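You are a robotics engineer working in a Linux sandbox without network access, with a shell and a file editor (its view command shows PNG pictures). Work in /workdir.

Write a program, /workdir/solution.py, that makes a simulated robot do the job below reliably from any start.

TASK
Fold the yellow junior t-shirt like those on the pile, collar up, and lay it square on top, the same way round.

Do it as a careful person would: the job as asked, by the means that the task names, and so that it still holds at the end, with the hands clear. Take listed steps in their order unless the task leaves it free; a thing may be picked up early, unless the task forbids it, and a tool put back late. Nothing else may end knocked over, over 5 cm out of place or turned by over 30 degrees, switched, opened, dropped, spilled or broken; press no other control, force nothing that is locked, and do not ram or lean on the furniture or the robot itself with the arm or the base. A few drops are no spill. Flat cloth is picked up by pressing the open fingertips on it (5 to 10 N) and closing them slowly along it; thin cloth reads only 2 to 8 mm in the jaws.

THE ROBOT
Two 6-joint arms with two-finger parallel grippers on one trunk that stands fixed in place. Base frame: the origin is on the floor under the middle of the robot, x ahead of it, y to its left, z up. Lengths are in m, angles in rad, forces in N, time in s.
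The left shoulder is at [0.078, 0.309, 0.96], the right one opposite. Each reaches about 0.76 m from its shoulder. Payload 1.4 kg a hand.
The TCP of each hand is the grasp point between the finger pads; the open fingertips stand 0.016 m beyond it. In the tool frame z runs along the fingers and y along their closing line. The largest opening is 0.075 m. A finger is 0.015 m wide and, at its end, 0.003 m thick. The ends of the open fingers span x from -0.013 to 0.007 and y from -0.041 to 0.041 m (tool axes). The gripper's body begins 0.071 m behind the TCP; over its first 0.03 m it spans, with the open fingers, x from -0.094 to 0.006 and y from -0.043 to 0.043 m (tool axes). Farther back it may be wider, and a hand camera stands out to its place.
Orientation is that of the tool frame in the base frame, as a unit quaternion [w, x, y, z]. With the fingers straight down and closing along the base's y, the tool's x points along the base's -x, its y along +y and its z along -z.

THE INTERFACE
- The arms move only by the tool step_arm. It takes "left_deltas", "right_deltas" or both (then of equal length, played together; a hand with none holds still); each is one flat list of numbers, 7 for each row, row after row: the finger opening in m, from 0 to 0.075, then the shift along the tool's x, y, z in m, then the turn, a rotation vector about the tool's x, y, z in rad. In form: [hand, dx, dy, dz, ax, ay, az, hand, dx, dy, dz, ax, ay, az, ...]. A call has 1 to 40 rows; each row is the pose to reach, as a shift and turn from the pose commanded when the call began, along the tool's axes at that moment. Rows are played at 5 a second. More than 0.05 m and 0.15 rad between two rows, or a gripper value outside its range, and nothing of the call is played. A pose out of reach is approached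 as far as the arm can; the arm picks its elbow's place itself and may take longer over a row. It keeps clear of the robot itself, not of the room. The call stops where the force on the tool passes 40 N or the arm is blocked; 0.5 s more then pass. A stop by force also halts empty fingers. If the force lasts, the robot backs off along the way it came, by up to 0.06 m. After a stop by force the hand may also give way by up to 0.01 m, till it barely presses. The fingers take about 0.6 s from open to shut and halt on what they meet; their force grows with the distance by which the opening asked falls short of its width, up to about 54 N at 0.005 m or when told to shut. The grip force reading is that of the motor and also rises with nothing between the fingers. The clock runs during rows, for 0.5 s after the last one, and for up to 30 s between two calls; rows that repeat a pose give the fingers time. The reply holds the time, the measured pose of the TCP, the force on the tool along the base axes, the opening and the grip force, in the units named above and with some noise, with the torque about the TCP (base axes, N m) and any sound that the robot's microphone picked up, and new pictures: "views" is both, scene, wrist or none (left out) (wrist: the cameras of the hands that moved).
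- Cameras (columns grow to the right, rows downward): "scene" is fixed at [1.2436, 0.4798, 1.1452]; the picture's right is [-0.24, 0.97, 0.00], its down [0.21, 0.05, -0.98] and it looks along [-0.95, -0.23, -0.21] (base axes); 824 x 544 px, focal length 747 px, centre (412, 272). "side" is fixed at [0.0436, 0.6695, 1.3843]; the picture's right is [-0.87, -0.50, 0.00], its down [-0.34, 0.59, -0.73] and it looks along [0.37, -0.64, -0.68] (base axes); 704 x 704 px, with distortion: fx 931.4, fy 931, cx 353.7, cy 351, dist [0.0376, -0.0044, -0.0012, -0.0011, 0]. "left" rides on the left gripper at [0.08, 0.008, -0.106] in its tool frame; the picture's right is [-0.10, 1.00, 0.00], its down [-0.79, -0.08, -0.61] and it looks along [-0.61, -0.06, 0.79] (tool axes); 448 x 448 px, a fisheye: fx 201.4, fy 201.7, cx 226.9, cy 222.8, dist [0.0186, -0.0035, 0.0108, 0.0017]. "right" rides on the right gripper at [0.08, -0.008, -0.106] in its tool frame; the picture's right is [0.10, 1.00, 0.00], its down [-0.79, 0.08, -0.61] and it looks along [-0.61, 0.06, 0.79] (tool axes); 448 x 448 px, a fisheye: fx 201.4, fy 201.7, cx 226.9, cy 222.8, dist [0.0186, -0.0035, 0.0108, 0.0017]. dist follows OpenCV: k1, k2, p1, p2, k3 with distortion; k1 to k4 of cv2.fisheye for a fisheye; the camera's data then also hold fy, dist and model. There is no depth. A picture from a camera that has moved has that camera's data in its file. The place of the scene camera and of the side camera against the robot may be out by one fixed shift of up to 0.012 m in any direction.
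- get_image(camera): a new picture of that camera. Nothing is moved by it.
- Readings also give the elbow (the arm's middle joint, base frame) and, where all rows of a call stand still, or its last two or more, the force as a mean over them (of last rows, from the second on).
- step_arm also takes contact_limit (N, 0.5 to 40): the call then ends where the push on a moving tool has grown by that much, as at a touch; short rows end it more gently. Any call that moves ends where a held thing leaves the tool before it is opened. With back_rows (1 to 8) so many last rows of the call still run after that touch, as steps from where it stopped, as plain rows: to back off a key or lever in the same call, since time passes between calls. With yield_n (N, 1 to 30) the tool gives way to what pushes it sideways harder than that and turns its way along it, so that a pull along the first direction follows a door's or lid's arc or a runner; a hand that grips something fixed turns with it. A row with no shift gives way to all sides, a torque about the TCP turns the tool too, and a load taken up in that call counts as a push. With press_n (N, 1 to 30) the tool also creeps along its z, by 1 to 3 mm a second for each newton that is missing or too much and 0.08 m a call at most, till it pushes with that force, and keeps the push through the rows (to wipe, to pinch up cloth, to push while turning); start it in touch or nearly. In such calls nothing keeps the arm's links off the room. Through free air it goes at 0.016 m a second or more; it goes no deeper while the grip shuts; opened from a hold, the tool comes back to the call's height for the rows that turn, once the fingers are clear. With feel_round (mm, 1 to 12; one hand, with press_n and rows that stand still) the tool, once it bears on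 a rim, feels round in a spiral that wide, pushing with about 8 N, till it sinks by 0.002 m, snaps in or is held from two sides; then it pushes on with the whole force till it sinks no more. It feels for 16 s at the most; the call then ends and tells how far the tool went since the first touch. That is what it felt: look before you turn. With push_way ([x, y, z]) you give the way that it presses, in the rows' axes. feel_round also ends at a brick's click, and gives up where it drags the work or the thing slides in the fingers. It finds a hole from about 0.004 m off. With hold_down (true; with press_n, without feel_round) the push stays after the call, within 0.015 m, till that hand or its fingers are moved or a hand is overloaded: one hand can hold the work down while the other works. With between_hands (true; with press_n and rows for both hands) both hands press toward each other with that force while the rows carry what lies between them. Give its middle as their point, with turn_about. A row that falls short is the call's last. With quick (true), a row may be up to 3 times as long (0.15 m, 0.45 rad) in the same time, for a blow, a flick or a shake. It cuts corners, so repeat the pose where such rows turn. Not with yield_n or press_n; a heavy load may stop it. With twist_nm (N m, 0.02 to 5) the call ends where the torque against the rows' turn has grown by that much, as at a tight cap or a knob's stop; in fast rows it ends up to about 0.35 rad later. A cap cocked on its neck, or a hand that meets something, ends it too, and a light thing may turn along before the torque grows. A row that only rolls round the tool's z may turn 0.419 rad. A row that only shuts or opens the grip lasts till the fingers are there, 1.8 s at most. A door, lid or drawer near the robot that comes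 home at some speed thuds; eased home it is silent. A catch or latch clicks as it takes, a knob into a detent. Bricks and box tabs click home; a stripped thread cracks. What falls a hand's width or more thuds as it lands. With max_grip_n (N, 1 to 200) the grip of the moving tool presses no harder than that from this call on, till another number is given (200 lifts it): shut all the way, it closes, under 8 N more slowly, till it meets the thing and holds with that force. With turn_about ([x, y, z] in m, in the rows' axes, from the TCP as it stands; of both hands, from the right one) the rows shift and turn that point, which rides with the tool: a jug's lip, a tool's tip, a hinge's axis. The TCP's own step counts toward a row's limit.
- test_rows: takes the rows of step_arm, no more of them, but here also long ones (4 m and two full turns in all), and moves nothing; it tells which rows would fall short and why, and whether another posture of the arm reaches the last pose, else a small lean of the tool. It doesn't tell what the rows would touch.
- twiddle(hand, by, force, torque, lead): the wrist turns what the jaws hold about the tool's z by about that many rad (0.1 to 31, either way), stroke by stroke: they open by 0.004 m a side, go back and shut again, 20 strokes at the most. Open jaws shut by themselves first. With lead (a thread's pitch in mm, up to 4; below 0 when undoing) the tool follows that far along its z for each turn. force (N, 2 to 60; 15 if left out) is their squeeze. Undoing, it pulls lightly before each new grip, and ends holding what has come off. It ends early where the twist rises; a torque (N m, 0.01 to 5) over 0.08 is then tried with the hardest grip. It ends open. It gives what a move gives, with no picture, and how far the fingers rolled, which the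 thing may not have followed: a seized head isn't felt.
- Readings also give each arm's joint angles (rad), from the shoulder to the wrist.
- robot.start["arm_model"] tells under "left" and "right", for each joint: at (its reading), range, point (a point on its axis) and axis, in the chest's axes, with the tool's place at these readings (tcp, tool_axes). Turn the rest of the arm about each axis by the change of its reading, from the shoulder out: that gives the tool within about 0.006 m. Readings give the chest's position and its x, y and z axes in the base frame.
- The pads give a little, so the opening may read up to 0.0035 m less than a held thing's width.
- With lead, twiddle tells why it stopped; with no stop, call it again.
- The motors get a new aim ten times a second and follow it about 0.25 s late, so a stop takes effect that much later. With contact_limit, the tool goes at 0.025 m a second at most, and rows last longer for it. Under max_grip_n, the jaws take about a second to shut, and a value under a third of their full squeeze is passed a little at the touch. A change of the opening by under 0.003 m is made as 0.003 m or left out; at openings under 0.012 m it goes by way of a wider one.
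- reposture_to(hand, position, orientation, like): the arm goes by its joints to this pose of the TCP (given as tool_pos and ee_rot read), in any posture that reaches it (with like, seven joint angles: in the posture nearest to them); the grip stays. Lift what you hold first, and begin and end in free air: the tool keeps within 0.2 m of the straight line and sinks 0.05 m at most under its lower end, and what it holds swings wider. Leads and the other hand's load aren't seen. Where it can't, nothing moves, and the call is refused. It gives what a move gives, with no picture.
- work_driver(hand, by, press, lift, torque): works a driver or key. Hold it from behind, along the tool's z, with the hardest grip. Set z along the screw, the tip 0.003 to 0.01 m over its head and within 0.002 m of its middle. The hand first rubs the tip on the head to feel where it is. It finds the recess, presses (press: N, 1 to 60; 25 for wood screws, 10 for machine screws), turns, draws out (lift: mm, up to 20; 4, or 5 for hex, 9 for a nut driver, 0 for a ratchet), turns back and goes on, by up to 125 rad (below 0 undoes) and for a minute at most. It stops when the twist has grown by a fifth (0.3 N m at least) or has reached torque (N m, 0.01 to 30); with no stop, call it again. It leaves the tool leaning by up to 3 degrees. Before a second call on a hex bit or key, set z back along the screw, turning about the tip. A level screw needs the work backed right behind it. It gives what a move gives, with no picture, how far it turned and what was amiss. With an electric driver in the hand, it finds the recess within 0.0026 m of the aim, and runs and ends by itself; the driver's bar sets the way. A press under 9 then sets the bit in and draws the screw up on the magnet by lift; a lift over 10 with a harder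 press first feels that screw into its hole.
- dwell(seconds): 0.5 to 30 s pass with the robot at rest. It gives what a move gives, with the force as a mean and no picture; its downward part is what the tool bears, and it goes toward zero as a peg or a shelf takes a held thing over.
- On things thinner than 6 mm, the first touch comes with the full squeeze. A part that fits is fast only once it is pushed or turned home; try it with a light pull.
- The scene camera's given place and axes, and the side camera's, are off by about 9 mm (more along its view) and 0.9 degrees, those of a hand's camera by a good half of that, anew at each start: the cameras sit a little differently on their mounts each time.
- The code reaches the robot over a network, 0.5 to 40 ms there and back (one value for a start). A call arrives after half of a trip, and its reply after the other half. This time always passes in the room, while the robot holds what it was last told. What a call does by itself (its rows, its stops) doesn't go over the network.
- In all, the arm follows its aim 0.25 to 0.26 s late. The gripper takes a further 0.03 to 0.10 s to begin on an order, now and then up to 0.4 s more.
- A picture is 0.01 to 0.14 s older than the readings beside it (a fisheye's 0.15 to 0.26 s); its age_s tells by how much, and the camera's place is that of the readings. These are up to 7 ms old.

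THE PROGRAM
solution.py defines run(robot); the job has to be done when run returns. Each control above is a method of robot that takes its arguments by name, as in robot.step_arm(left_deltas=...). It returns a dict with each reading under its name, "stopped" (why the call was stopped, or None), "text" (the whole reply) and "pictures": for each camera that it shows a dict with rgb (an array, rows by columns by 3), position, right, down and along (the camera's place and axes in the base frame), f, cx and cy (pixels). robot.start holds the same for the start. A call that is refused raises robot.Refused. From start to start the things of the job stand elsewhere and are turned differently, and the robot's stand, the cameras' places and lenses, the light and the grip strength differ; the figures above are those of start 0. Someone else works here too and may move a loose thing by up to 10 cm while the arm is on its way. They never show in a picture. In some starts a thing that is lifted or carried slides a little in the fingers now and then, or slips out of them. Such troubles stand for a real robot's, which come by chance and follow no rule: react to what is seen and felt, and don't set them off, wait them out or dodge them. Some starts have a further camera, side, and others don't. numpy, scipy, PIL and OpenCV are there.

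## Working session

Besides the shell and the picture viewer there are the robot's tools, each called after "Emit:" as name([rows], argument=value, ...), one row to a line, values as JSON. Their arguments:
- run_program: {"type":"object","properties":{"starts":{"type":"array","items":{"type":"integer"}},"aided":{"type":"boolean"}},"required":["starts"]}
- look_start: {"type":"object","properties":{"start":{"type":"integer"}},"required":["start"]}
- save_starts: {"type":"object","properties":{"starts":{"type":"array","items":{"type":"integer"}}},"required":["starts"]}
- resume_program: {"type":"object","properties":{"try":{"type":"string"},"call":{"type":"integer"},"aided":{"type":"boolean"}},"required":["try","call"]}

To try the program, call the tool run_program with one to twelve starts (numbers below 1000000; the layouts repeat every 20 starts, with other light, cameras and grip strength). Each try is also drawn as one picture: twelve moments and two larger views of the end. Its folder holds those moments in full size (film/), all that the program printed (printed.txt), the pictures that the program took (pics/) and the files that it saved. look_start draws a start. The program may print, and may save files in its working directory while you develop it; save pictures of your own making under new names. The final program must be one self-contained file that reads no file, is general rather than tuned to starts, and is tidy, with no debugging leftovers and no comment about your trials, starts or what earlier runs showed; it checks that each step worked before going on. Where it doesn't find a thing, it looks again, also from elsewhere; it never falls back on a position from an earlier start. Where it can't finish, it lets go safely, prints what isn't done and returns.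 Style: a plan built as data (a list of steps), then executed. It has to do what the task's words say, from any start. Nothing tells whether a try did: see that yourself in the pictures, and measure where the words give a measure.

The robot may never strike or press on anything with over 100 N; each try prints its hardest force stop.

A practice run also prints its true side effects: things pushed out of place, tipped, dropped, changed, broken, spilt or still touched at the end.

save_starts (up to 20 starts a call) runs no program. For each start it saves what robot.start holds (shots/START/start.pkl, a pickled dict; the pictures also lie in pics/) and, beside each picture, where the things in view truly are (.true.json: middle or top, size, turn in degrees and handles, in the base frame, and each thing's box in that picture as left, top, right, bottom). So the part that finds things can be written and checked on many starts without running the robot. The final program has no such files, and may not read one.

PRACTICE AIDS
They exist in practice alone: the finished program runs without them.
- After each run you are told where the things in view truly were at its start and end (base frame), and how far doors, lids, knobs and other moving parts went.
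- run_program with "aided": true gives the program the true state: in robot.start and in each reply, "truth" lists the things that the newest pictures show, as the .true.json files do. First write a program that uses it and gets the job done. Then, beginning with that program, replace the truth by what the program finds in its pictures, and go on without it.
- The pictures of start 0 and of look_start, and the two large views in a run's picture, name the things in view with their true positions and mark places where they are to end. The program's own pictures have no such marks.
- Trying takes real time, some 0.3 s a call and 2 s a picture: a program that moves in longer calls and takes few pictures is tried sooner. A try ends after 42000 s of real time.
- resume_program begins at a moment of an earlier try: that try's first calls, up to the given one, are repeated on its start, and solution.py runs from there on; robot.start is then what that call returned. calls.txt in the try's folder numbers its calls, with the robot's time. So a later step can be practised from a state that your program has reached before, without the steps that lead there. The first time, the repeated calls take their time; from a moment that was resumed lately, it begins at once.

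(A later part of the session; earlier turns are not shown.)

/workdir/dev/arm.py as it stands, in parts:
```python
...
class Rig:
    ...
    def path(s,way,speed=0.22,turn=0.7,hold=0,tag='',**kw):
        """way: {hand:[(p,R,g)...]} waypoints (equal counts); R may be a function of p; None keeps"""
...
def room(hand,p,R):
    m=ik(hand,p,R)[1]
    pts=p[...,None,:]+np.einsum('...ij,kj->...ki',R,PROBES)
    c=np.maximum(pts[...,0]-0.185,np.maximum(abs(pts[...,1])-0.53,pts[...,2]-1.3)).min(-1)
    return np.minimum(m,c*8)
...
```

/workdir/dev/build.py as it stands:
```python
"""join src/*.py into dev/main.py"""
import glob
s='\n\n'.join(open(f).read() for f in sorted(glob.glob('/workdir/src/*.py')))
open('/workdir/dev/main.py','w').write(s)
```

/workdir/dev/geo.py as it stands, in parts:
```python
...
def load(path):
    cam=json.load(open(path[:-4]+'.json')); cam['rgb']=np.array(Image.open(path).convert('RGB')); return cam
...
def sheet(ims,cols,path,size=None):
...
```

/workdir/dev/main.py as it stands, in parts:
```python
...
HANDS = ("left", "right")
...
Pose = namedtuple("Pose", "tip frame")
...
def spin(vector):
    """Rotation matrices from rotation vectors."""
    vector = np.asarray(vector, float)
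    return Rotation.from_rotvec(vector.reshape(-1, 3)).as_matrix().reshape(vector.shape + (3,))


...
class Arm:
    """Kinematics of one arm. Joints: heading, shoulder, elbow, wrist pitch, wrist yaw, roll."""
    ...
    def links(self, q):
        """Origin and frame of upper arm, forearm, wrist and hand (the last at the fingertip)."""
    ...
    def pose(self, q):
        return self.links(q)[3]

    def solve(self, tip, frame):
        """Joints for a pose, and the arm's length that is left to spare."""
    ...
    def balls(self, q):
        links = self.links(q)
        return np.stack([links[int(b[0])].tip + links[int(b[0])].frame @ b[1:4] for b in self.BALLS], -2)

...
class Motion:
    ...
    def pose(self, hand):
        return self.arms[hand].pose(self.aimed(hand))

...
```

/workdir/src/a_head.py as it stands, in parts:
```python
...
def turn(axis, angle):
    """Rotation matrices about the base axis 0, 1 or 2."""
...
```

Emit:
run_program(starts=[10,11,12,13,14,15,16,17,18,19], aided=true)

```text
start 10: the program ran to its end; ended at 24 s after 8 calls; force stops 0; side effects: none; picture: runs/057_start10/film.png
truly, at the start (base frame, m): yellow junior t-shirt middle [0.37, -0.038, 0.77], its own corners (two of the hem, then the upper outer ends) [[0.334, -0.039, 0.742], [0.374, -0.062, 0.742], [0.405, -0.123, 0.741], [0.371, 0.057, 0.741]], the middle of its top edge [0.434, -0.027, 0.741], 20% lying open; folded yellow t-shirt middle [0.43, -0.311, 0.792], turned -92.0 degrees; folded yellow t-shirt middle [0.429, -0.311, 0.771], turned -91.0 degrees; folded yellow t-shirt middle [0.434, -0.319, 0.75], turned -93.0 degrees
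truly, at the end (base frame, m): yellow junior t-shirt middle [0.37, -0.038, 0.77], its own corners (two of the hem, then the upper outer ends) [[0.334, -0.039, 0.742], [0.374, -0.062, 0.742], [0.405, -0.123, 0.741], [0.371, 0.057, 0.741]], the middle of its top edge [0.434, -0.027, 0.741], 20% lying open; folded yellow t-shirt middle [0.43, -0.311, 0.792], turned -92.0 degrees; folded yellow t-shirt middle [0.429, -0.311, 0.771], turned -91.0 degrees; folded yellow t-shirt middle [0.434, -0.319, 0.75], turned -93.0 degrees

start 11: the program ran to its end; ended at 24 s after 8 calls; force stops 0; side effects: none; picture: runs/057_start11/film.png
truly, at the start (base frame, m): yellow junior t-shirt middle [0.518, -0.159, 0.77], its own corners (two of the hem, then the upper outer ends) [[0.483, -0.168, 0.742], [0.528, -0.18, 0.742], [0.573, -0.231, 0.741], [0.493, -0.066, 0.741]], the middle of its top edge [0.577, -0.13, 0.741], 21% lying open; folded yellow t-shirt middle [0.543, -0.444, 0.792], turned -59.0 degrees; folded yellow t-shirt middle [0.541, -0.449, 0.771], turned -58.0 degrees; folded yellow t-shirt middle [0.549, -0.45, 0.75], turned -61.0 degrees
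truly, at the end (base frame, m): yellow junior t-shirt middle [0.518, -0.159, 0.77], its own corners (two of the hem, then the upper outer ends) [[0.483, -0.168, 0.742], [0.528, -0.18, 0.742], [0.573, -0.231, 0.741], [0.493, -0.066, 0.741]], the middle of its top edge [0.577, -0.13, 0.741], 21% lying open; folded yellow t-shirt middle [0.543, -0.444, 0.792], turned -59.0 degrees; folded yellow t-shirt middle [0.541, -0.449, 0.771], turned -58.0 degrees; folded yellow t-shirt middle [0.549, -0.45, 0.75], turned -61.0 degrees

start 12: the program ran to its end; ended at 24 s after 8 calls; force stops 0; side effects: none; picture: runs/057_start12/film.png
truly, at the start (base frame, m): yellow junior t-shirt middle [0.428, -0.197, 0.77], its own corners (two of the hem, then the upper outer ends) [[0.393, -0.207, 0.742], [0.438, -0.22, 0.742], [0.482, -0.271, 0.741], [0.405, -0.105, 0.741]], the middle of its top edge [0.487, -0.17, 0.741], 21% lying open; folded yellow t-shirt middle [0.477, -0.478, 0.792], turned -86.0 degrees; folded yellow t-shirt middle [0.478, -0.475, 0.771], turned -85.0 degrees; folded yellow t-shirt middle [0.484, -0.482, 0.75], turned -88.0 degrees
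truly, at the end (base frame, m): yellow junior t-shirt middle [0.428, -0.197, 0.77], its own corners (two of the hem, then the upper outer ends) [[0.393, -0.207, 0.742], [0.438, -0.22, 0.742], [0.482, -0.271, 0.741], [0.405, -0.105, 0.741]], the middle of its top edge [0.487, -0.17, 0.741], 21% lying open; folded yellow t-shirt middle [0.477, -0.478, 0.792], turned -86.0 degrees; folded yellow t-shirt middle [0.478, -0.475, 0.771], turned -85.0 degrees; folded yellow t-shirt middle [0.484, -0.482, 0.75], turned -88.0 degrees

start 13: the program ran to its end; ended at 24 s after 8 calls; force stops 0; side effects: none; picture: runs/057_start13/film.png
truly, at the start (base frame, m): yellow junior t-shirt middle [0.534, 0.145, 0.77], its own corners (two of the hem, then the upper outer ends) [[0.498, 0.152, 0.742], [0.533, 0.12, 0.742], [0.55, 0.055, 0.741], [0.555, 0.238, 0.741]], the middle of its top edge [0.599, 0.142, 0.741], 20% lying open; folded yellow t-shirt middle [0.504, -0.154, 0.792], turned -104.0 degrees; folded yellow t-shirt middle [0.502, -0.159, 0.771], turned -103.0 degrees; folded yellow t-shirt middle [0.507, -0.164, 0.75], turned -105.0 degrees
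truly, at the end (base frame, m): yellow junior t-shirt middle [0.534, 0.145, 0.77], its own corners (two of the hem, then the upper outer ends) [[0.498, 0.152, 0.742], [0.533, 0.12, 0.742], [0.55, 0.055, 0.741], [0.555, 0.238, 0.741]], the middle of its top edge [0.599, 0.142, 0.741], 20% lying open; folded yellow t-shirt middle [0.504, -0.154, 0.792], turned -104.0 degrees; folded yellow t-shirt middle [0.502, -0.159, 0.771], turned -103.0 degrees; folded yellow t-shirt middle [0.507, -0.164, 0.75], turned -105.0 degrees

start 14: the program ran to its end; ended at 25 s after 8 calls; force stops 0; side effects: none; picture: runs/057_start14/film.png
truly, at the start (base frame, m): yellow junior t-shirt middle [0.286, -0.206, 0.77], its own corners (two of the hem, then the upper outer ends) [[0.251, -0.215, 0.742], [0.297, -0.229, 0.742], [0.34, -0.281, 0.741], [0.265, -0.113, 0.741]], the middle of its top edge [0.346, -0.18, 0.741], 21% lying open; folded yellow t-shirt middle [0.291, -0.421, 0.792], turned -77.0 degrees; folded yellow t-shirt middle [0.29, -0.417, 0.771], turned -76.0 degrees; folded yellow t-shirt middle [0.298, -0.42, 0.75], turned -79.0 degrees
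truly, at the end (base frame, m): yellow junior t-shirt middle [0.286, -0.206, 0.77], its own corners (two of the hem, then the upper outer ends) [[0.251, -0.215, 0.742], [0.297, -0.229, 0.742], [0.34, -0.281, 0.741], [0.265, -0.113, 0.741]], the middle of its top edge [0.346, -0.18, 0.741], 21% lying open; folded yellow t-shirt middle [0.291, -0.421, 0.792], turned -77.0 degrees; folded yellow t-shirt middle [0.29, -0.417, 0.771], turned -76.0 degrees; folded yellow t-shirt middle [0.298, -0.42, 0.75], turned -79.0 degrees

start 15: the program ran to its end; ended at 24 s after 8 calls; force stops 0; side effects: none; picture: runs/057_start15/film.png
truly, at the start (base frame, m): yellow junior t-shirt middle [0.314, -0.119, 0.77], its own corners (two of the hem, then the upper outer ends) [[0.279, -0.129, 0.742], [0.324, -0.14, 0.742], [0.37, -0.191, 0.741], [0.289, -0.026, 0.741]], the middle of its top edge [0.372, -0.09, 0.741], 21% lying open; folded yellow t-shirt middle [0.392, -0.386, 0.792], turned -58.0 degrees; folded yellow t-shirt middle [0.39, -0.391, 0.771], turned -57.0 degrees; folded yellow t-shirt middle [0.399, -0.392, 0.75], turned -59.0 degrees
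truly, at the end (base frame, m): yellow junior t-shirt middle [0.314, -0.119, 0.77], its own corners (two of the hem, then the upper outer ends) [[0.279, -0.129, 0.742], [0.324, -0.14, 0.742], [0.37, -0.191, 0.741], [0.289, -0.026, 0.741]], the middle of its top edge [0.372, -0.09, 0.741], 21% lying open; folded yellow t-shirt middle [0.392, -0.386, 0.792], turned -58.0 degrees; folded yellow t-shirt middle [0.39, -0.391, 0.771], turned -57.0 degrees; folded yellow t-shirt middle [0.399, -0.392, 0.75], turned -59.0 degrees

start 16: the program ran to its end; ended at 24 s after 8 calls; force stops 0; side effects: none; picture: runs/057_start16/film.png
truly, at the start (base frame, m): yellow junior t-shirt middle [0.409, -0.032, 0.77], its own corners (two of the hem, then the upper outer ends) [[0.375, -0.045, 0.742], [0.421, -0.053, 0.742], [0.47, -0.1, 0.741], [0.378, 0.058, 0.741]], the middle of its top edge [0.466, 0.0, 0.741], 21% lying open; folded yellow t-shirt middle [0.485, -0.338, 0.792], turned -94.0 degrees; folded yellow t-shirt middle [0.484, -0.34, 0.771], turned -92.0 degrees; folded yellow t-shirt middle [0.49, -0.347, 0.75], turned -95.0 degrees
truly, at the end (base frame, m): yellow junior t-shirt middle [0.409, -0.032, 0.77], its own corners (two of the hem, then the upper outer ends) [[0.375, -0.045, 0.742], [0.421, -0.053, 0.742], [0.47, -0.1, 0.741], [0.378, 0.058, 0.741]], the middle of its top edge [0.466, 0.0, 0.741], 21% lying open; folded yellow t-shirt middle [0.485, -0.338, 0.792], turned -94.0 degrees; folded yellow t-shirt middle [0.484, -0.34, 0.771], turned -92.0 degrees; folded yellow t-shirt middle [0.49, -0.347, 0.75], turned -95.0 degrees; junior price sign middle [0.85, -0.47, 0.805], turned -90.0 degrees

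start 17: the program ran to its end; ended at 24 s after 8 calls; force stops 0; side effects: none; picture: runs/057_start17/film.png
truly, at the start (base frame, m): yellow junior t-shirt middle [0.344, -0.024, 0.77], its own corners (two of the hem, then the upper outer ends) [[0.308, -0.023, 0.742], [0.348, -0.048, 0.742], [0.375, -0.11, 0.741], [0.349, 0.071, 0.741]], the middle of its top edge [0.409, -0.015, 0.741], 21% lying open; folded yellow t-shirt middle [0.467, -0.224, 0.792], turned -75.0 degrees; folded yellow t-shirt middle [0.466, -0.223, 0.771], turned -73.0 degrees; folded yellow t-shirt middle [0.474, -0.225, 0.75], turned -76.0 degrees
truly, at the end (base frame, m): yellow junior t-shirt middle [0.344, -0.024, 0.77], its own corners (two of the hem, then the upper outer ends) [[0.308, -0.023, 0.742], [0.348, -0.048, 0.742], [0.375, -0.11, 0.741], [0.349, 0.071, 0.741]], the middle of its top edge [0.409, -0.015, 0.741], 21% lying open; folded yellow t-shirt middle [0.467, -0.224, 0.792], turned -75.0 degrees; folded yellow t-shirt middle [0.466, -0.223, 0.771], turned -73.0 degrees; folded yellow t-shirt middle [0.474, -0.225, 0.75], turned -76.0 degrees; junior price sign middle [0.85, -0.47, 0.805], turned -90.0 degrees

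start 18: the program ran to its end; ended at 24 s after 8 calls; force stops 0; side effects: none; picture: runs/057_start18/film.png
truly, at the start (base frame, m): yellow junior t-shirt middle [0.371, 0.094, 0.77], its own corners (two of the hem, then the upper outer ends) [[0.343, 0.07, 0.742], [0.39, 0.079, 0.742], [0.452, 0.052, 0.741], [0.31, 0.168, 0.741]], the middle of its top edge [0.412, 0.145, 0.741], 21% lying open; folded yellow t-shirt middle [0.639, -0.129, 0.792], turned -19.0 degrees; folded yellow t-shirt middle [0.642, -0.133, 0.771], turned -18.0 degrees; folded yellow t-shirt middle [0.649, -0.129, 0.75], turned -21.0 degrees
truly, at the end (base frame, m): yellow junior t-shirt middle [0.371, 0.094, 0.77], its own corners (two of the hem, then the upper outer ends) [[0.343, 0.07, 0.742], [0.39, 0.079, 0.742], [0.452, 0.052, 0.741], [0.31, 0.168, 0.741]], the middle of its top edge [0.412, 0.145, 0.741], 21% lying open; folded yellow t-shirt middle [0.639, -0.129, 0.792], turned -19.0 degrees; folded yellow t-shirt middle [0.642, -0.133, 0.771], turned -18.0 degrees; folded yellow t-shirt middle [0.649, -0.129, 0.75], turned -21.0 degrees

start 19: the program ran to its end; ended at 24 s after 8 calls; force stops 0; side effects: none; picture: runs/057_start19/film.png
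truly, at the start (base frame, m): yellow junior t-shirt middle [0.517, -0.099, 0.77], its own corners (two of the hem, then the upper outer ends) [[0.482, -0.091, 0.742], [0.516, -0.123, 0.742], [0.53, -0.19, 0.741], [0.541, -0.007, 0.741]], the middle of its top edge [0.582, -0.103, 0.741], 21% lying open; folded yellow t-shirt middle [0.451, -0.468, 0.792], turned -118.0 degrees; folded yellow t-shirt middle [0.447, -0.463, 0.771], turned -116.0 degrees; folded yellow t-shirt middle [0.45, -0.472, 0.75], turned -119.0 degrees
truly, at the end (base frame, m): yellow junior t-shirt middle [0.517, -0.099, 0.77], its own corners (two of the hem, then the upper outer ends) [[0.482, -0.091, 0.742], [0.516, -0.123, 0.742], [0.53, -0.19, 0.741], [0.541, -0.007, 0.741]], the middle of its top edge [0.582, -0.103, 0.741], 21% lying open; folded yellow t-shirt middle [0.451, -0.468, 0.792], turned -118.0 degrees; folded yellow t-shirt middle [0.447, -0.463, 0.771], turned -116.0 degrees; folded yellow t-shirt middle [0.45, -0.472, 0.75], turned -119.0 degrees
```

```bash
cd /workdir
cat > src/c_view.py <<'E'
# ---------------------------------------------------------------- the hand cameras

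class View:
    """A picture from a hand camera, with the camera's true place."""

    # The own gripper, nearly shut, as the left camera sees it (the right one is its mirror image).
    GRIPPER = np.array([[198, 178], [246, 178], [282, 250], [345, 300], [348, 355], [315, 365], [325, 448],
                        [122, 448], [132, 365], [100, 355], [102, 300], [162, 250]])

    def __init__(self, hand, picture, readings, arms):
        self.hand, self.picture, self.q = hand, picture, readings[hand]
        self.rgb = picture["rgb"]
        read = arms[hand].pose(self.q)
        axes = Rotation.from_matrix(np.column_stack([picture[k] for k in ("right", "down", "along")]))
        self.mount = Pose((picture["position"] - read.tip) @ read.frame, read.frame.T @ axes.as_matrix())
        self.weight = arms[hand].weight(self.q)
        self.position, self.axes = np.array(picture["position"]), axes.as_matrix()
        rows, columns = np.indices(self.rgb.shape[:2])
        self.sight = self.rays(np.stack([columns, rows], -1))
        self.clear = self.unobstructed(readings, arms)
        self.yellow, self.red, self.green = self.colours()
        self.spots, self.looks = self.features()

    def rays(self, pixels):
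        """Unit rays in the camera's axes."""
        lens = self.picture
        flat = (pixels - [lens["cx"], lens["cy"]]) / [lens["f"], lens["fy"]]
        seen = np.linalg.norm(flat, axis=-1, keepdims=True) + 1e-12
        angles = np.linspace(0, 1.4, 400)
        angle = np.interp(seen, self.bend(angles), angles)
        return np.concatenate([np.sin(angle) * flat / seen, np.cos(angle)], -1).astype(np.float32)

    def bend(self, angle):
        return angle * np.polyval([*self.picture["dist"][::-1], 1], angle ** 2)

    def pixels(self, points):
        lens = self.picture
        local = (points - self.position) @ self.axes
        radius = np.linalg.norm(local[..., :2], axis=-1, keepdims=True) + 1e-12
        angle = np.minimum(np.arctan2(radius, local[..., 2:]), 1.6)
        return self.bend(angle) * local[..., :2] / radius * [lens["f"], lens["fy"]] + [lens["cx"], lens["cy"]]

    def sample(self, image, points):
        """The image's values where the points (a grid of them) appear."""
        return cv2.remap(image.astype(np.float32), self.pixels(points).astype(np.float32), None, cv2.INTER_LINEAR)

    def ground(self, pixels, z):
        """The points at height z that the pixels show."""
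        rays = self.rays(np.asarray(pixels, float)) @ self.axes.T
        return self.position + rays * (z - self.position[2]) / np.minimum(rays[..., 2:], -1e-3)

    def unobstructed(self, readings, arms):
        """The pixels that show neither the lens's rim nor the robot's arms."""
        clear = (self.sight[..., 2] > np.cos(1.09)).astype(np.uint8)
        outline = self.GRIPPER.copy()
        if self.hand == "right":
            outline[:, 0] = 2 * round(self.picture["cx"]) - outline[:, 0]
        cv2.fillPoly(clear, [outline], 0)
        other = HANDS[self.hand == "left"]
        for centre, radius in zip(arms[other].balls(readings[other]), Arm.BALLS[:, 4] + 0.025):
            local = (centre - self.position) @ self.axes
            distance = np.linalg.norm(local)
            clear[self.sight @ local > np.sqrt(max(distance ** 2 - radius ** 2, 0))] = 0
        return clear.astype(bool)

    def colours(self):
        """Masks of the shirts' yellow and of the red and green of their print, with the cast taken out."""
        rgb = cv2.GaussianBlur(self.rgb, (0, 0), 0.7).astype(np.float32) + 4
        below = self.clear & (self.sight @ self.axes[2] < -0.5)
        pale = below & (rgb.min(-1) > 0.7 * rgb.max(-1))
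        grey = np.median(rgb[pale], axis=0) if pale.sum() > 500 else np.full(3, 128.0)
        red, green, blue = np.moveaxis(rgb / grey, -1, 0)
        bright = self.clear & (np.maximum(red, green) > 0.16)
        return (bright & (blue < 0.62 * np.maximum(red, green)),
                bright & (green < 0.56 * red) & (blue < 0.6 * red),
                bright & (red < 0.8 * green) & (blue < 0.8 * green))

    def features(self):
        """Rays and descriptors of landmarks in the room."""
        grey = cv2.createCLAHE(2, (4, 4)).apply(cv2.cvtColor(self.rgb, cv2.COLOR_RGB2GRAY))
        points, looks = cv2.SIFT_create(700, contrastThreshold=0.02).detectAndCompute(grey, self.clear.astype(np.uint8))
        if len(points) < 2:
            return np.zeros((0, 3)), np.zeros((0, 128))
        return self.rays(np.array([p.pt for p in points]) - 0.25), np.sqrt(looks / looks.sum(1, keepdims=True))


def shared_landmarks(first, second):
    """Pairs of rays under which two views see the same landmarks."""
    if not len(first.spots) or not len(second.spots):
        return np.zeros((0, 2, 3))
    likeness = first.looks @ second.looks.T
    index, partner = np.arange(len(likeness)), likeness.argmax(1)
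    mutual = likeness.argmax(0)[partner] == index
    best = likeness[index, partner]
    likeness[index, partner] = 0
    pairs = np.stack([first.spots, second.spots[partner]], 1)
    baseline = second.position - first.position
    miss = (np.cross(baseline, pairs[:, 0] @ first.axes.T) * (pairs[:, 1] @ second.axes.T)).sum(1)
    good = mutual & (1 - best < 0.55 * (1 - likeness.max(1))) & (abs(miss) < 0.16 * np.linalg.norm(baseline))
    return pairs[good][:150] if good.sum() >= 6 else pairs[:0]


class Calibration:
    """Finds the arms' errors from landmarks that several pictures share."""

    def __init__(self, arms):
        self.arms = arms
        self.views = []
        self.links = np.zeros((0, 2), int)
        self.rays = np.zeros((0, 2, 3))

    def add(self, view):
        for number, earlier in enumerate(self.views):
            pairs = shared_landmarks(earlier, view)
            self.rays = np.concatenate([self.rays, pairs])
            self.links = np.concatenate([self.links, np.tile([number, len(self.views)], (len(pairs), 1))])
        self.views.append(view)

    def cameras(self, errors, views):
        """Places and axes of the cameras under these errors, and how far the fingertips are misread."""
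        places, axes, offsets = np.zeros((len(views), 3)), np.zeros((len(views), 3, 3)), np.zeros((len(views), 3))
        for hand, own in zip(HANDS, errors.reshape(2, -1)):
            index = [i for i, view in enumerate(views) if view.hand == hand]
            if index:
                q, weight, shift, frame = (np.array(column) for column in
                                           zip(*[(views[i].q, views[i].weight, *views[i].mount) for i in index]))
                tip, tool = self.arms[hand].pose(q + own[:6] + own[6:12] * weight)
                places[index] = tip + np.einsum("nij,nj->ni", tool, shift + own[15:])
                axes[index] = tool @ spin(own[12:15]) @ frame
                offsets[index] = tip - self.arms[hand].pose(q).tip
        return places, axes, offsets

    def misses(self, places, axes):
        """By what angle each pair of rays fails to meet."""
        rays = np.einsum("nkij,nkj->nki", axes[self.links], self.rays)
        normals = np.cross((places[self.links[:, 1]] - places[self.links[:, 0]])[:, None], rays)
        return (normals[:, 0] * rays[:, 1]).sum(1) / np.sqrt((normals ** 2).sum((1, 2)) + 1e-9)

    def fit(self, tolerances=(0.06, 0.03, 0.015, 0.008, 0.005, 0.004, 0.004)):
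        usual, spread = np.tile(Arm.USUAL, 2), np.tile(Arm.SPREAD, 2)

        def residuals(errors):
            places, axes, offsets = self.cameras(errors, self.views)
            return np.r_[self.misses(places, axes) / 0.006, offsets.ravel() / 0.008, (errors - usual) / spread]

        errors = np.concatenate([self.arms[hand].errors for hand in HANDS])
        for tolerance in tolerances:
            now = residuals(errors)
            slopes = np.array([residuals(errors + 1e-4 * step) - now for step in np.diag(spread)]) / 1e-4
            trust = np.ones(len(now))
            trust[:len(self.links)] = (1 + (now[:len(self.links)] * 0.006 / tolerance) ** 2) ** -2
            errors = errors - spread * np.linalg.solve((slopes * trust) @ slopes.T, (slopes * trust) @ now)
        for hand, own in zip(HANDS, errors.reshape(2, -1)):
            self.arms[hand].errors = own
        self.place(self.views)

    def place(self, views):
        errors = np.concatenate([self.arms[hand].errors for hand in HANDS])
        for view, position, axes, _ in zip(views, *self.cameras(errors, views)):
            view.position, view.axes = position, axes
E
python3 dev/build.py; cat > dev/surv.py <<'E'
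import sys,glob,pickle,time; sys.path.insert(0,'/workdir/dev')
from main import *
from geo import sheet
np.set_printoptions(precision=2,suppress=True,linewidth=200)
def survey(s,keep=None):
    D,T=pickle.load(open(glob.glob(f'/workdir/runs/05[67]_start{s}/survey.pkl')[0],'rb'))
    arms={h:Arm(h) for h in HANDS}; C=Calibration(arms)
    for i,(h,c,q) in enumerate(D):
        if keep and i//2 not in keep: continue
        c['rgb']=cv2.imdecode(c['rgb'],1); C.add(View(h,c,q,arms))
    C.fit()
    sh=[t for t in T if t['name'].startswith('yellow')][0]; pl=sorted([t for t in T if t['name'].startswith('folded')],key=lambda t:-t['centre'][2])[0]
    return C,sh,pl
if __name__=='__main__':
    t=time.time(); C,sh,pl=survey(int(sys.argv[1])); print(time.time()-t,len(C.links))
    ims=[]
    for v in C.views:
        im=v.rgb.copy(); im[~v.clear]=im[~v.clear]*.6+[0,0,100]
        for m,c in((v.yellow,(255,0,255)),(v.red,(0,255,255)),(v.green,(255,255,255))): im[m&~ndimage.binary_erosion(m)]=c
        ims.append(im)
    sheet(ims[:12],4,'/workdir/v/s.png')
E
rm -f v/s.png; python3 dev/surv.py 3
```

```text
1.609071969985962 699
```

View /workdir/v/s.png

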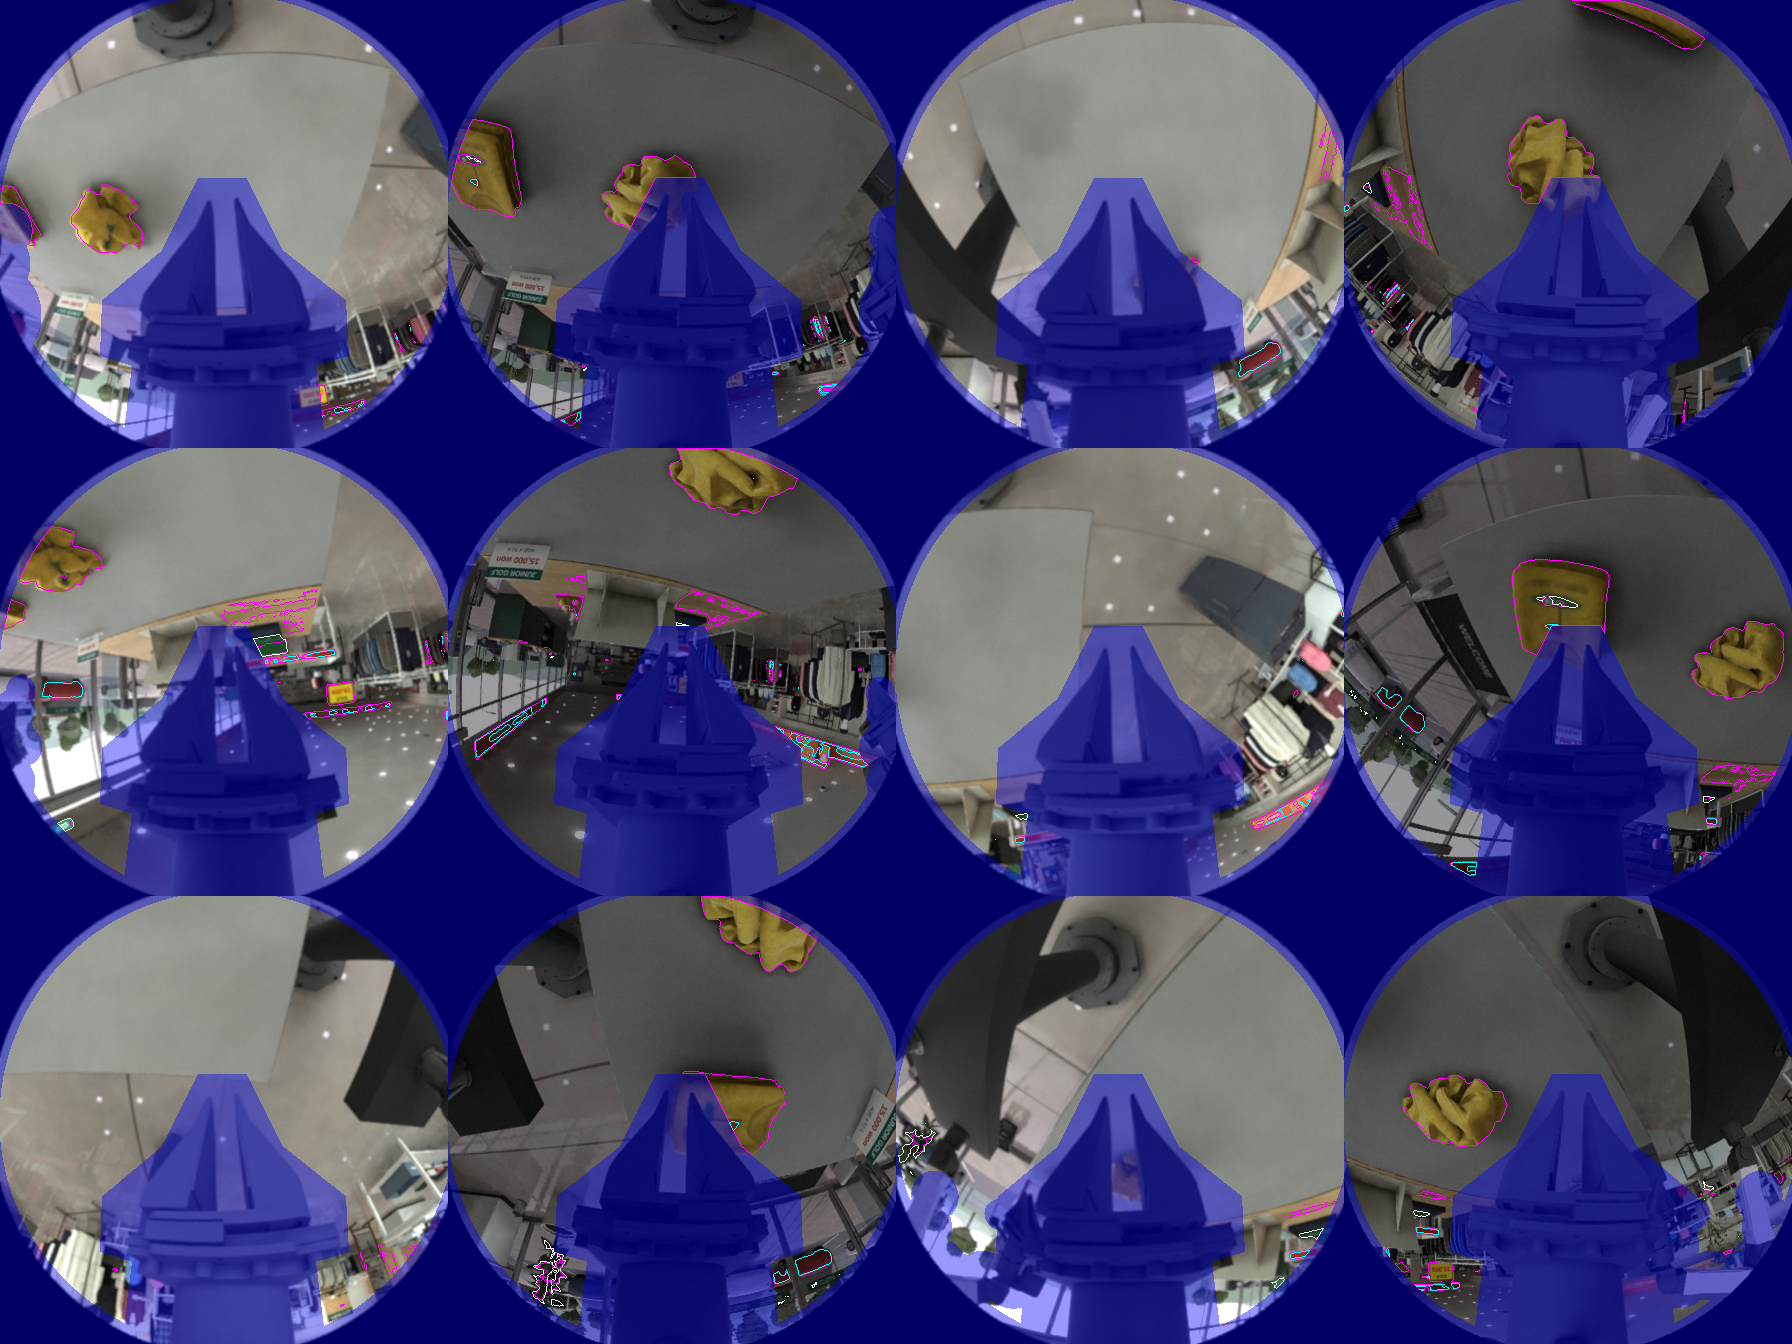

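```bash
cd /workdir; rm -f v/s.png; python3 - <<'E'
import sys; sys.path.insert(0,'dev')
from surv import *
M={h:[] for h in HANDS}; L=set()
for s in range(20):
    D,T=pickle.load(open(glob.glob(f'/workdir/runs/05[67]_start{s}/survey.pkl')[0],'rb'))
    for h,c,q in D:
        L.add((h,c['f'],c['cx'],c['cy'],len(cv2.imdecode(c['rgb'],1))))
    for h in HANDS:
        g=np.array([cv2.imdecode(c['rgb'],0) for k,c,q in D if k==h]); M[h].append(g.max(0)/np.median(g.max(0)[40:150,120:320]))
print(L)
ims=[]
for h in HANDS:
    im=(np.clip(np.percentile(M[h],10,axis=0),0,1)*255).astype('u1'); im=cv2.resize(np.dstack([im]*3),None,fx=2,fy=2)
    for x in range(0,448,20):
        for y in range(0,448,20): cv2.circle(im,(2*x,2*y),2 if x%100 or y%100 else 5,(255,0,0),-1)
    ims.append(im)
sheet(ims,2,'v/s.png')
E
```

```text
{('left', 201.4, 226.9, 222.8, 448), ('right', 201.4, 226.9, 222.8, 448)}
```

View /workdir/v/s.png

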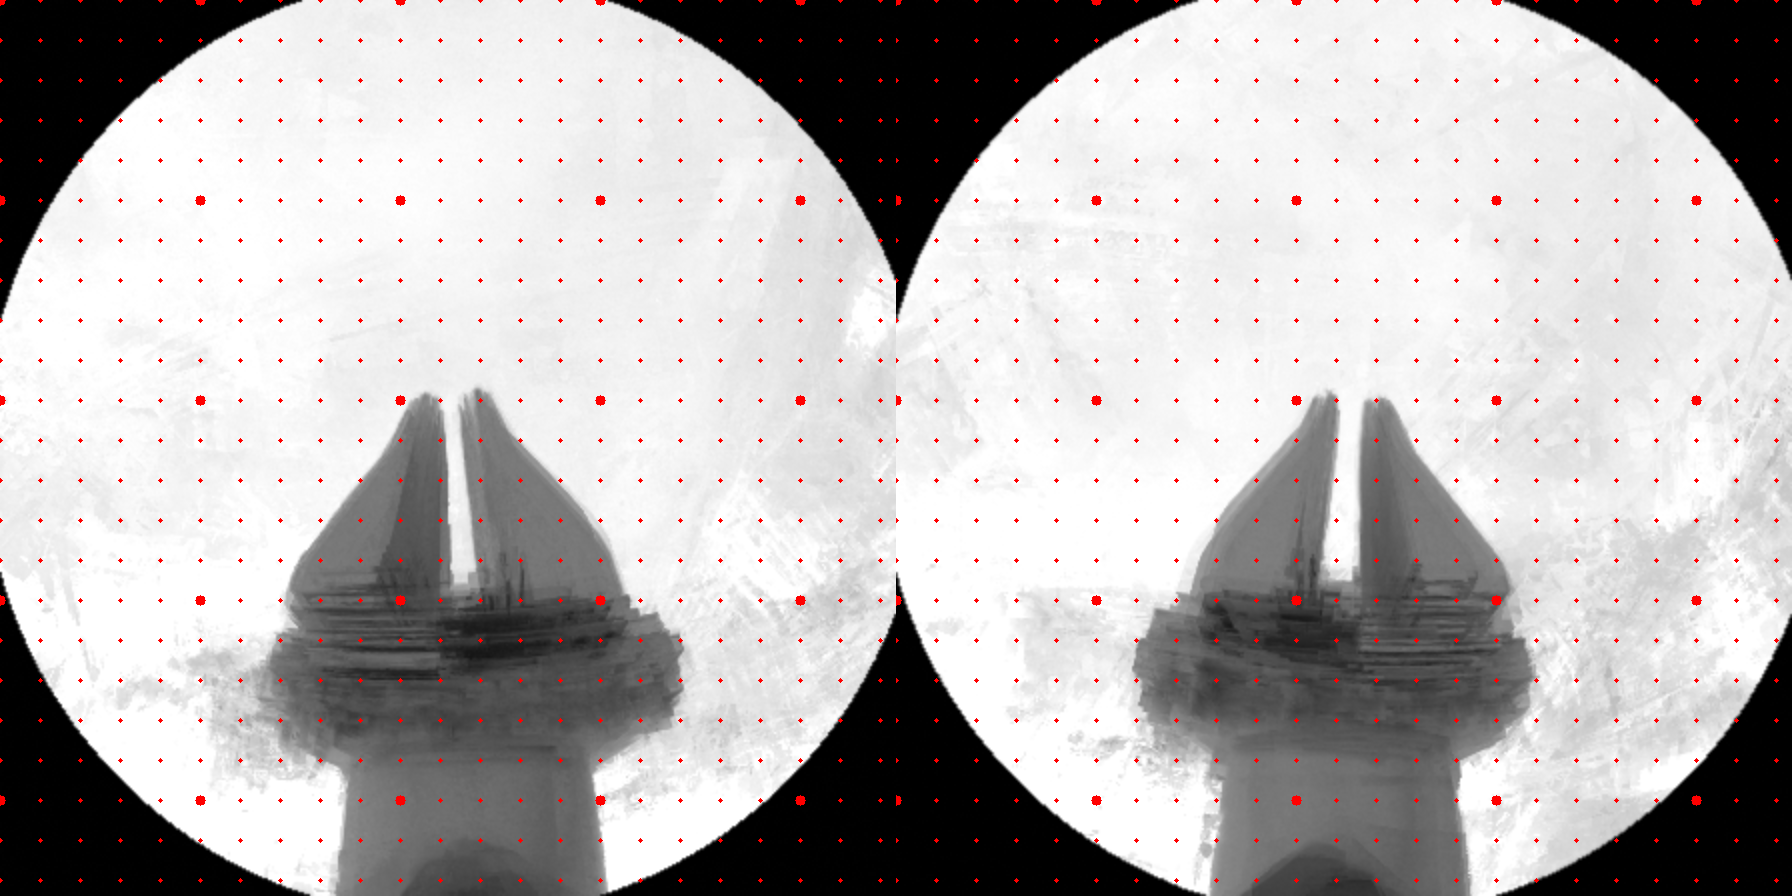

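```bash
cd /workdir; python3 - <<'E'
s=open('src/c_view.py').read()
s=s.replace('''    # The own gripper, nearly shut, as the left camera sees it (the right one is its mirror image).
    GRIPPER = np.array([[198, 178], [246, 178], [282, 250], [345, 300], [348, 355], [315, 365], [325, 448],
                        [122, 448], [132, 365], [100, 355], [102, 300], [162, 250]])
''','''    JAWS = 0.015  # pictures are taken at this opening
    # The outline of the own gripper in the picture.
    GRIPPER = np.array([[200, 187], [250, 187], [264, 214], [305, 258], [318, 295], [345, 315], [347, 358],
                        [305, 380], [310, 448], [150, 448], [155, 382], [116, 358], [114, 318], [140, 292],
                        [150, 258], [188, 215]])
''')
s=s.replace('''        outline = self.GRIPPER.copy()
        if self.hand == "right":
            outline[:, 0] = 2 * round(self.picture["cx"]) - outline[:, 0]
        cv2.fillPoly(clear, [outline], 0)
''','''        cv2.fillPoly(clear, [self.GRIPPER], 0)
''')
s=s.replace('''class Calibration:''','''def fingertip_ray(views):
    """The ray to the point between the fingertips, which stay dark in all pictures of one camera."""
    left, top = 190, 175
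    patches = np.array([view.rgb[top:top + 55, left:left + 72].mean(-1) for view in views])
    lit = np.percentile(patches / (np.median(patches[:, :12], axis=(1, 2), keepdims=True) + 1), 70, axis=0)
    lit = cv2.resize(lit, None, fx=4, fy=4, interpolation=cv2.INTER_CUBIC)
    labels, count = ndimage.label(lit < (np.percentile(lit[-60:], 30) + 1) / 2)
    if count < 2:
        return None
    ends = []
    for label in np.argsort(np.bincount(labels.ravel())[1:])[-2:] + 1:
        rows, columns = np.nonzero(labels == label)
        ends.append([columns[rows < rows.min() + 16].mean(), rows.min()])
    ends = (np.array(ends) + 0.5) / 4 - 0.5 + [left, top]
    return views[0].rays(ends.mean(0)) if 18 < abs(ends[0, 0] - ends[1, 0]) < 34 else None


class Calibration:''')
s=s.replace('''        self.rays = np.zeros((0, 2, 3))

    def add''','''        self.rays = np.zeros((0, 2, 3))
        self.fingertips = {}

    def add''')
s=s.replace('''    def fit(self, tolerances=(0.06, 0.03, 0.015, 0.008, 0.005, 0.004, 0.004)):
        usual, spread = np.tile(Arm.USUAL, 2), np.tile(Arm.SPREAD, 2)
''','''    def fingertip_misses(self, errors):
        """By how far each camera's ray to its own fingertips passes them."""
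        misses = []
        for hand, own in zip(HANDS, errors.reshape(2, -1)):
            mount, ray = self.fingertips[hand]
            if ray is not None:
                misses.extend(np.cross(spin(own[12:15]) @ mount.frame @ ray, self.EDGE - mount.tip - own[15:]))
        return np.array(misses)

    def fit(self, tolerances=(0.06, 0.03, 0.015, 0.008, 0.005, 0.004, 0.004)):
        usual, spread = np.tile(Arm.USUAL, 2), np.tile(Arm.SPREAD, 2)
        for hand in HANDS:
            if hand not in self.fingertips:
                views = [view for view in self.views if view.hand == hand]
                self.fingertips[hand] = views[0].mount, fingertip_ray(views)
''')
s=s.replace('''offsets.ravel() / 0.008, (errors - usual) / spread]''','''offsets.ravel() / 0.008,
                         self.fingertip_misses(errors) / 0.0007, (errors - usual) / spread]''')
s=s.replace('''several pictures share."""
''','''several pictures share."""

    EDGE = np.array([0.010, 0.0, 0.0])  # the fingertips' edge that the camera sees, from their middle
''')
open('src/c_view.py','w').write(s)
E
python3 dev/build.py; cat > dev/t_cal.py <<'E'
from surv import *
def blobs(v,mask,near):
    lab,n=ndimage.label(mask); best=None
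    for k in range(1,n+1):
        r,c=np.nonzero(lab==k)
        if len(r)<8 or not ndimage.binary_erosion(v.clear,iterations=3)[r,c].all(): continue
        p=v.ground(np.c_[c,r],.802).mean(0)
        if np.linalg.norm(p[:2]-near)<.1 and (best is None or len(r)>best[0]): best=(len(r),p,v.rays(np.array([c.mean(),r.mean()]))@v.axes.T)
    return best
A=[];F=[]
for s in range(20):
    C,sh,pl=survey(s); c=np.array(pl['centre']); R=turn(2,rad(pl['yaw']+90))
    B=[(v,blobs(v,v.red,c[:2])) for v in C.views]; B=[(v,b) for v,b in B if b]
    P=np.array([(b[1]-c)@R for v,b in B]).reshape(-1,3)
    N=[np.eye(3)-np.outer(b[2],b[2]) for v,b in B]
    X=np.linalg.lstsq(sum(N)+1e-9*np.eye(3),sum(n@v.position for n,(v,b) in zip(N,B)),rcond=None)[0] if len(B)>1 else np.zeros(3)
    e=C.misses(*C.cameras(np.concatenate([C.arms[h].errors for h in HANDS]),C.views)[:2])
    off=C.cameras(np.concatenate([C.arms[h].errors for h in HANDS]),C.views)[2]
    F+=[np.cross(m.frame@r,C.EDGE-m.tip) for m,r in C.fingertips.values() if r is not None]
    print(s,len(e),'inl %.2f'%(abs(e)<.006).mean(),'n',len(B),'mean',P.mean(0)[:2]*1000,'sd',P.std(0)[:2]*1000,'z %.3f'%X[2],'tips',[r is not None for m,r in C.fingertips.values()],'off',np.sqrt((off**2).mean(0))*1000,'dq',np.degrees(C.arms['right'].errors[:6]).round(1))
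print(np.mean(F,0)*1000,np.std(F,0)*1000)
E
cd dev; time python3 t_cal.py
```

```text
0 794 inl 0.81 n 6 mean [-0.58  0.56] sd [3.92 3.96] z 0.796 tips [True, True] off [2.57 1.61 2.5 ] dq [ 0.5  1.3 -0.7  2.1 -1.7  1. ]
1 793 inl 0.80 n 4 mean [-0.63  1.92] sd [2.29 3.88] z 0.793 tips [True, True] off [3.02 1.56 4.77] dq [ 0.6  0.7  0.5  1.  -1.7  0.4]
2 855 inl 0.80 n 7 mean [-5.69 -7.03] sd [4.97 4.76] z 0.794 tips [True, True] off [6.46 2.95 6.44] dq [ 0.9  0.7  1.   2.2 -1.6  0.8]
3 843 inl 0.83 n 2 mean [6.1  4.53] sd [2.23 0.99] z 0.798 tips [True, True] off [6.12 1.91 5.19] dq [-0.4 -1.6  2.8 -3.8  1.6 -2.5]
4 683 inl 0.83 n 5 mean [-7.57  5.66] sd [7.29 6.8 ] z 0.790 tips [True, True] off [2.62 1.05 3.93] dq [ 0.   1.9 -1.4  3.5 -0.1  0.1]
5 915 inl 0.84 n 7 mean [ 4.72 -1.75] sd [3.25 5.47] z 0.792 tips [True, True] off [1.76 2.51 3.17] dq [ 1.3  0.3  0.9  0.  -2.8  0.6]
6 632 inl 0.85 n 7 mean [-5.99  3.8 ] sd [ 5.69 11.74] z 0.789 tips [True, True] off [1.55 0.63 2.93] dq [ 0.  -0.4  1.3 -0.1 -0.2  0.9]
7 859 inl 0.86 n 6 mean [-3.04 -3.43] sd [3.48 3.22] z 0.792 tips [True, True] off [2.81 1.79 4.59] dq [ 0.9 -0.4  1.4  0.1 -1.9  2.5]
8 708 inl 0.80 n 3 mean [-14.11   0.77] sd [4.55 3.63] z 0.789 tips [True, True] off [5.22 3.45 5.13] dq [-0.6  2.3 -1.9  4.7  1.4  4.9]
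9 757 inl 0.86 n 6 mean [-0.14 -6.36] sd [3.33 3.67] z 0.795 tips [True, True] off [3.11 1.98 3.04] dq [ 0.5  0.2  0.7  1.3 -0.3 -3.7]
10 693 inl 0.90 n 7 mean [ 3.2  -0.41] sd [5.87 3.93] z 0.797 tips [True, True] off [5.62 2.97 7.13] dq [-0.  -0.5  1.9 -1.1  0.4  5.4]
11 669 inl 0.76 n 4 mean [-12.11  -3.64] sd [5.27 3.8 ] z 0.813 tips [True, True] off [11.49  4.27  6.82] dq [-0.3  2.2 -1.5  6.6  0.5 -4.1]
12 860 inl 0.83 n 4 mean [-1.81  4.19] sd [2.2  3.28] z 0.793 tips [True, True] off [2.64 2.33 2.36] dq [-0.2 -0.   1.2  0.5  1.3 -0.5]
13 753 inl 0.83 n 4 mean [-0.72 -4.34] sd [5.02 7.86] z 0.790 tips [True, True] off [3.44 2.41 2.35] dq [-0.3 -0.6  1.6 -1.5  0.8  3.5]
14 630 inl 0.83 n 2 mean [6.54 0.33] sd [2.   1.99] z 0.791 tips [True, True] off [1.64 1.43 1.81] dq [ 0.4  0.4  0.5  0.3 -0.9  3.1]
15 735 inl 0.84 n 4 mean [ 8.68 -4.02] sd [1.8  3.77] z 0.791 tips [True, True] off [1.44 1.94 1.67] dq [ 0.4 -0.3  1.3 -0.3  0.2 -2.3]
16 840 inl 0.85 n 7 mean [-6.05 -1.2 ] sd [3.12 5.56] z 0.792 tips [True, True] off [6.74 2.15 5.24] dq [ 0.4  0.7  0.6  2.8 -1.   0.6]
17 835 inl 0.86 n 7 mean [ 0.14 -5.12] sd [2.92 3.84] z 0.794 tips [True, True] off [2.03 1.66 1.58] dq [ 0.1 -0.2  1.5 -0.   0.7 -1.8]
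18 756 inl 0.82 n 7 mean [-2.02 10.98] sd [7.63 4.36] z 0.793 tips [True, True] off [5.53 1.92 4.4 ] dq [ 0.3  1.2 -0.3  3.1 -0.5  1.8]
19 767 inl 0.82 n 3 mean [-6.74  1.86] sd [2.24 5.38] z 0.790 tips [True, True] off [3.2  4.02 4.14] dq [-0.   0.7  0.3  1.4  0.5  3.9]
[-0.24  0.33 -0.14] [2.64 3.32 1.55]
real	0m36.170s
user	1m4.157s
sys	0m2.130s
```

```bash
cd /workdir/dev; sed -i 's/\.802/.793/' t_cal.py; python3 t_cal.py | cut -c1-75; cat > t_top.py <<'E'
from surv import *
ims=[]
for s in (16,9,0,15):
    C,sh,pl=survey(s); c=np.array(pl['centre']); R=turn(2,rad(pl['yaw']+90))
    v=min([v for v in C.views if v.sample(v.clear,(c+np.array([[[.12,.1,0],[.12,-.1,0],[-.12,.1,0],[-.12,-.1,0]]])@R.T)).min()>.9] or C.views,key=lambda v:np.linalg.norm((v.position-c)[:2]))
    a,b=np.meshgrid(np.arange(.15,-.15,-.0007),np.arange(.15,-.15,-.0007),indexing='ij')
    im=v.sample(v.rgb,at(c,.793)+np.stack([a,b,0*a],-1)@R.T).astype('u1').copy()
    P=lambda a,b:(int((.15-b)/.0007),int((.15-a)/.0007))
    cv2.rectangle(im,P(.1145,.0945),P(-.1145,-.0945),(255,0,255),1); cv2.drawMarker(im,P(0,0),(0,0,255)); ims.append(im); print(((v.position-c)@R).round(2),pl)
sheet(ims,4,'/workdir/v/s.png')
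E
rm -f ../v/s.png; python3 t_top.py
```

```text
0 794 inl 0.81 n 6 mean [ 4.06 -2.91] sd [2.34 1.97] z 0.796 tips [True, Tr
1 793 inl 0.80 n 4 mean [ 0.79 -6.62] sd [0.22 0.61] z 0.793 tips [True, Tr
2 855 inl 0.80 n 7 mean [ -2.29 -10.08] sd [6.79 0.67] z 0.794 tips [True, 
3 843 inl 0.83 n 2 mean [12.81 -7.7 ] sd [0.25 2.91] z 0.798 tips [True, Tr
4 683 inl 0.83 n 5 mean [-0.36  0.84] sd [1.63 2.4 ] z 0.790 tips [True, Tr
5 915 inl 0.84 n 7 mean [ 6.81 -7.57] sd [0.61 0.73] z 0.792 tips [True, Tr
6 632 inl 0.85 n 7 mean [ 0.38 -1.52] sd [2.13 4.27] z 0.789 tips [True, Tr
7 859 inl 0.86 n 6 mean [ 3.18 -4.78] sd [0.85 0.77] z 0.792 tips [True, Tr
8 708 inl 0.80 n 3 mean [-6.38 -6.14] sd [2.4  1.39] z 0.789 tips [True, Tr
9 757 inl 0.86 n 6 mean [ 0.67 -8.43] sd [2.45 3.34] z 0.795 tips [True, Tr
10 693 inl 0.90 n 7 mean [ 5.14 -4.21] sd [4.3  6.83] z 0.797 tips [True, T
11 669 inl 0.76 n 4 mean [-12.82 -11.9 ] sd [6.8  6.95] z 0.813 tips [True,
12 860 inl 0.83 n 4 mean [ 0.31 -4.05] sd [0.35 0.85] z 0.793 tips [True, T
13 753 inl 0.83 n 4 mean [ 4.32 -2.8 ] sd [2.14 1.48] z 0.790 tips [True, T
14 630 inl 0.83 n 2 mean [ 3.02 -2.31] sd [0.03 1.16] z 0.791 tips [True, T
15 735 inl 0.84 n 4 mean [ 7.27 -6.95] sd [0.29 1.14] z 0.791 tips [True, T
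16 840 inl 0.85 n 7 mean [-2.1  -5.69] sd [1.9  0.64] z 0.792 tips [True, T
17 835 inl 0.86 n 7 mean [ 2.97 -6.69] sd [0.38 1.78] z 0.794 tips [True, T
18 756 inl 0.82 n 7 mean [1.03 3.42] sd [2.64 2.82] z 0.793 tips [True, Tru
19 767 inl 0.82 n 3 mean [-0.7  -5.12] sd [0.54 1.38] z 0.790 tips [True, T
[-0.24  0.33 -0.14] [2.64 3.32 1.55]
[-0.01 -0.    0.3 ] {'name': 'folded yellow t-shirt', 'centre': [0.485, -0.338, 0.792], 'size': [0.189, 0.229, 0.021], 'yaw': -94.0, 'tilt': 0, 'foot_top_z': [0.782, 0.802]}
[ 0.03 -0.01  0.3 ] {'name': 'folded yellow t-shirt', 'centre': [0.393, -0.268, 0.792], 'size': [0.189, 0.229, 0.021], 'yaw': -77.0, 'tilt': 0, 'foot_top_z': [0.782, 0.802]}
[-0.38 -0.01  0.29] {'name': 'folded yellow t-shirt', 'centre': [0.538, 0.168, 0.792], 'size': [0.189, 0.229, 0.021], 'yaw': -35.0, 'tilt': 0, 'foot_top_z': [0.782, 0.802]}
[-0.04  0.06  0.3 ] {'name': 'folded yellow t-shirt', 'centre': [0.392, -0.386, 0.792], 'size': [0.189, 0.229, 0.021], 'yaw': -58.0, 'tilt': 0, 'foot_top_z': [0.782, 0.802]}
```

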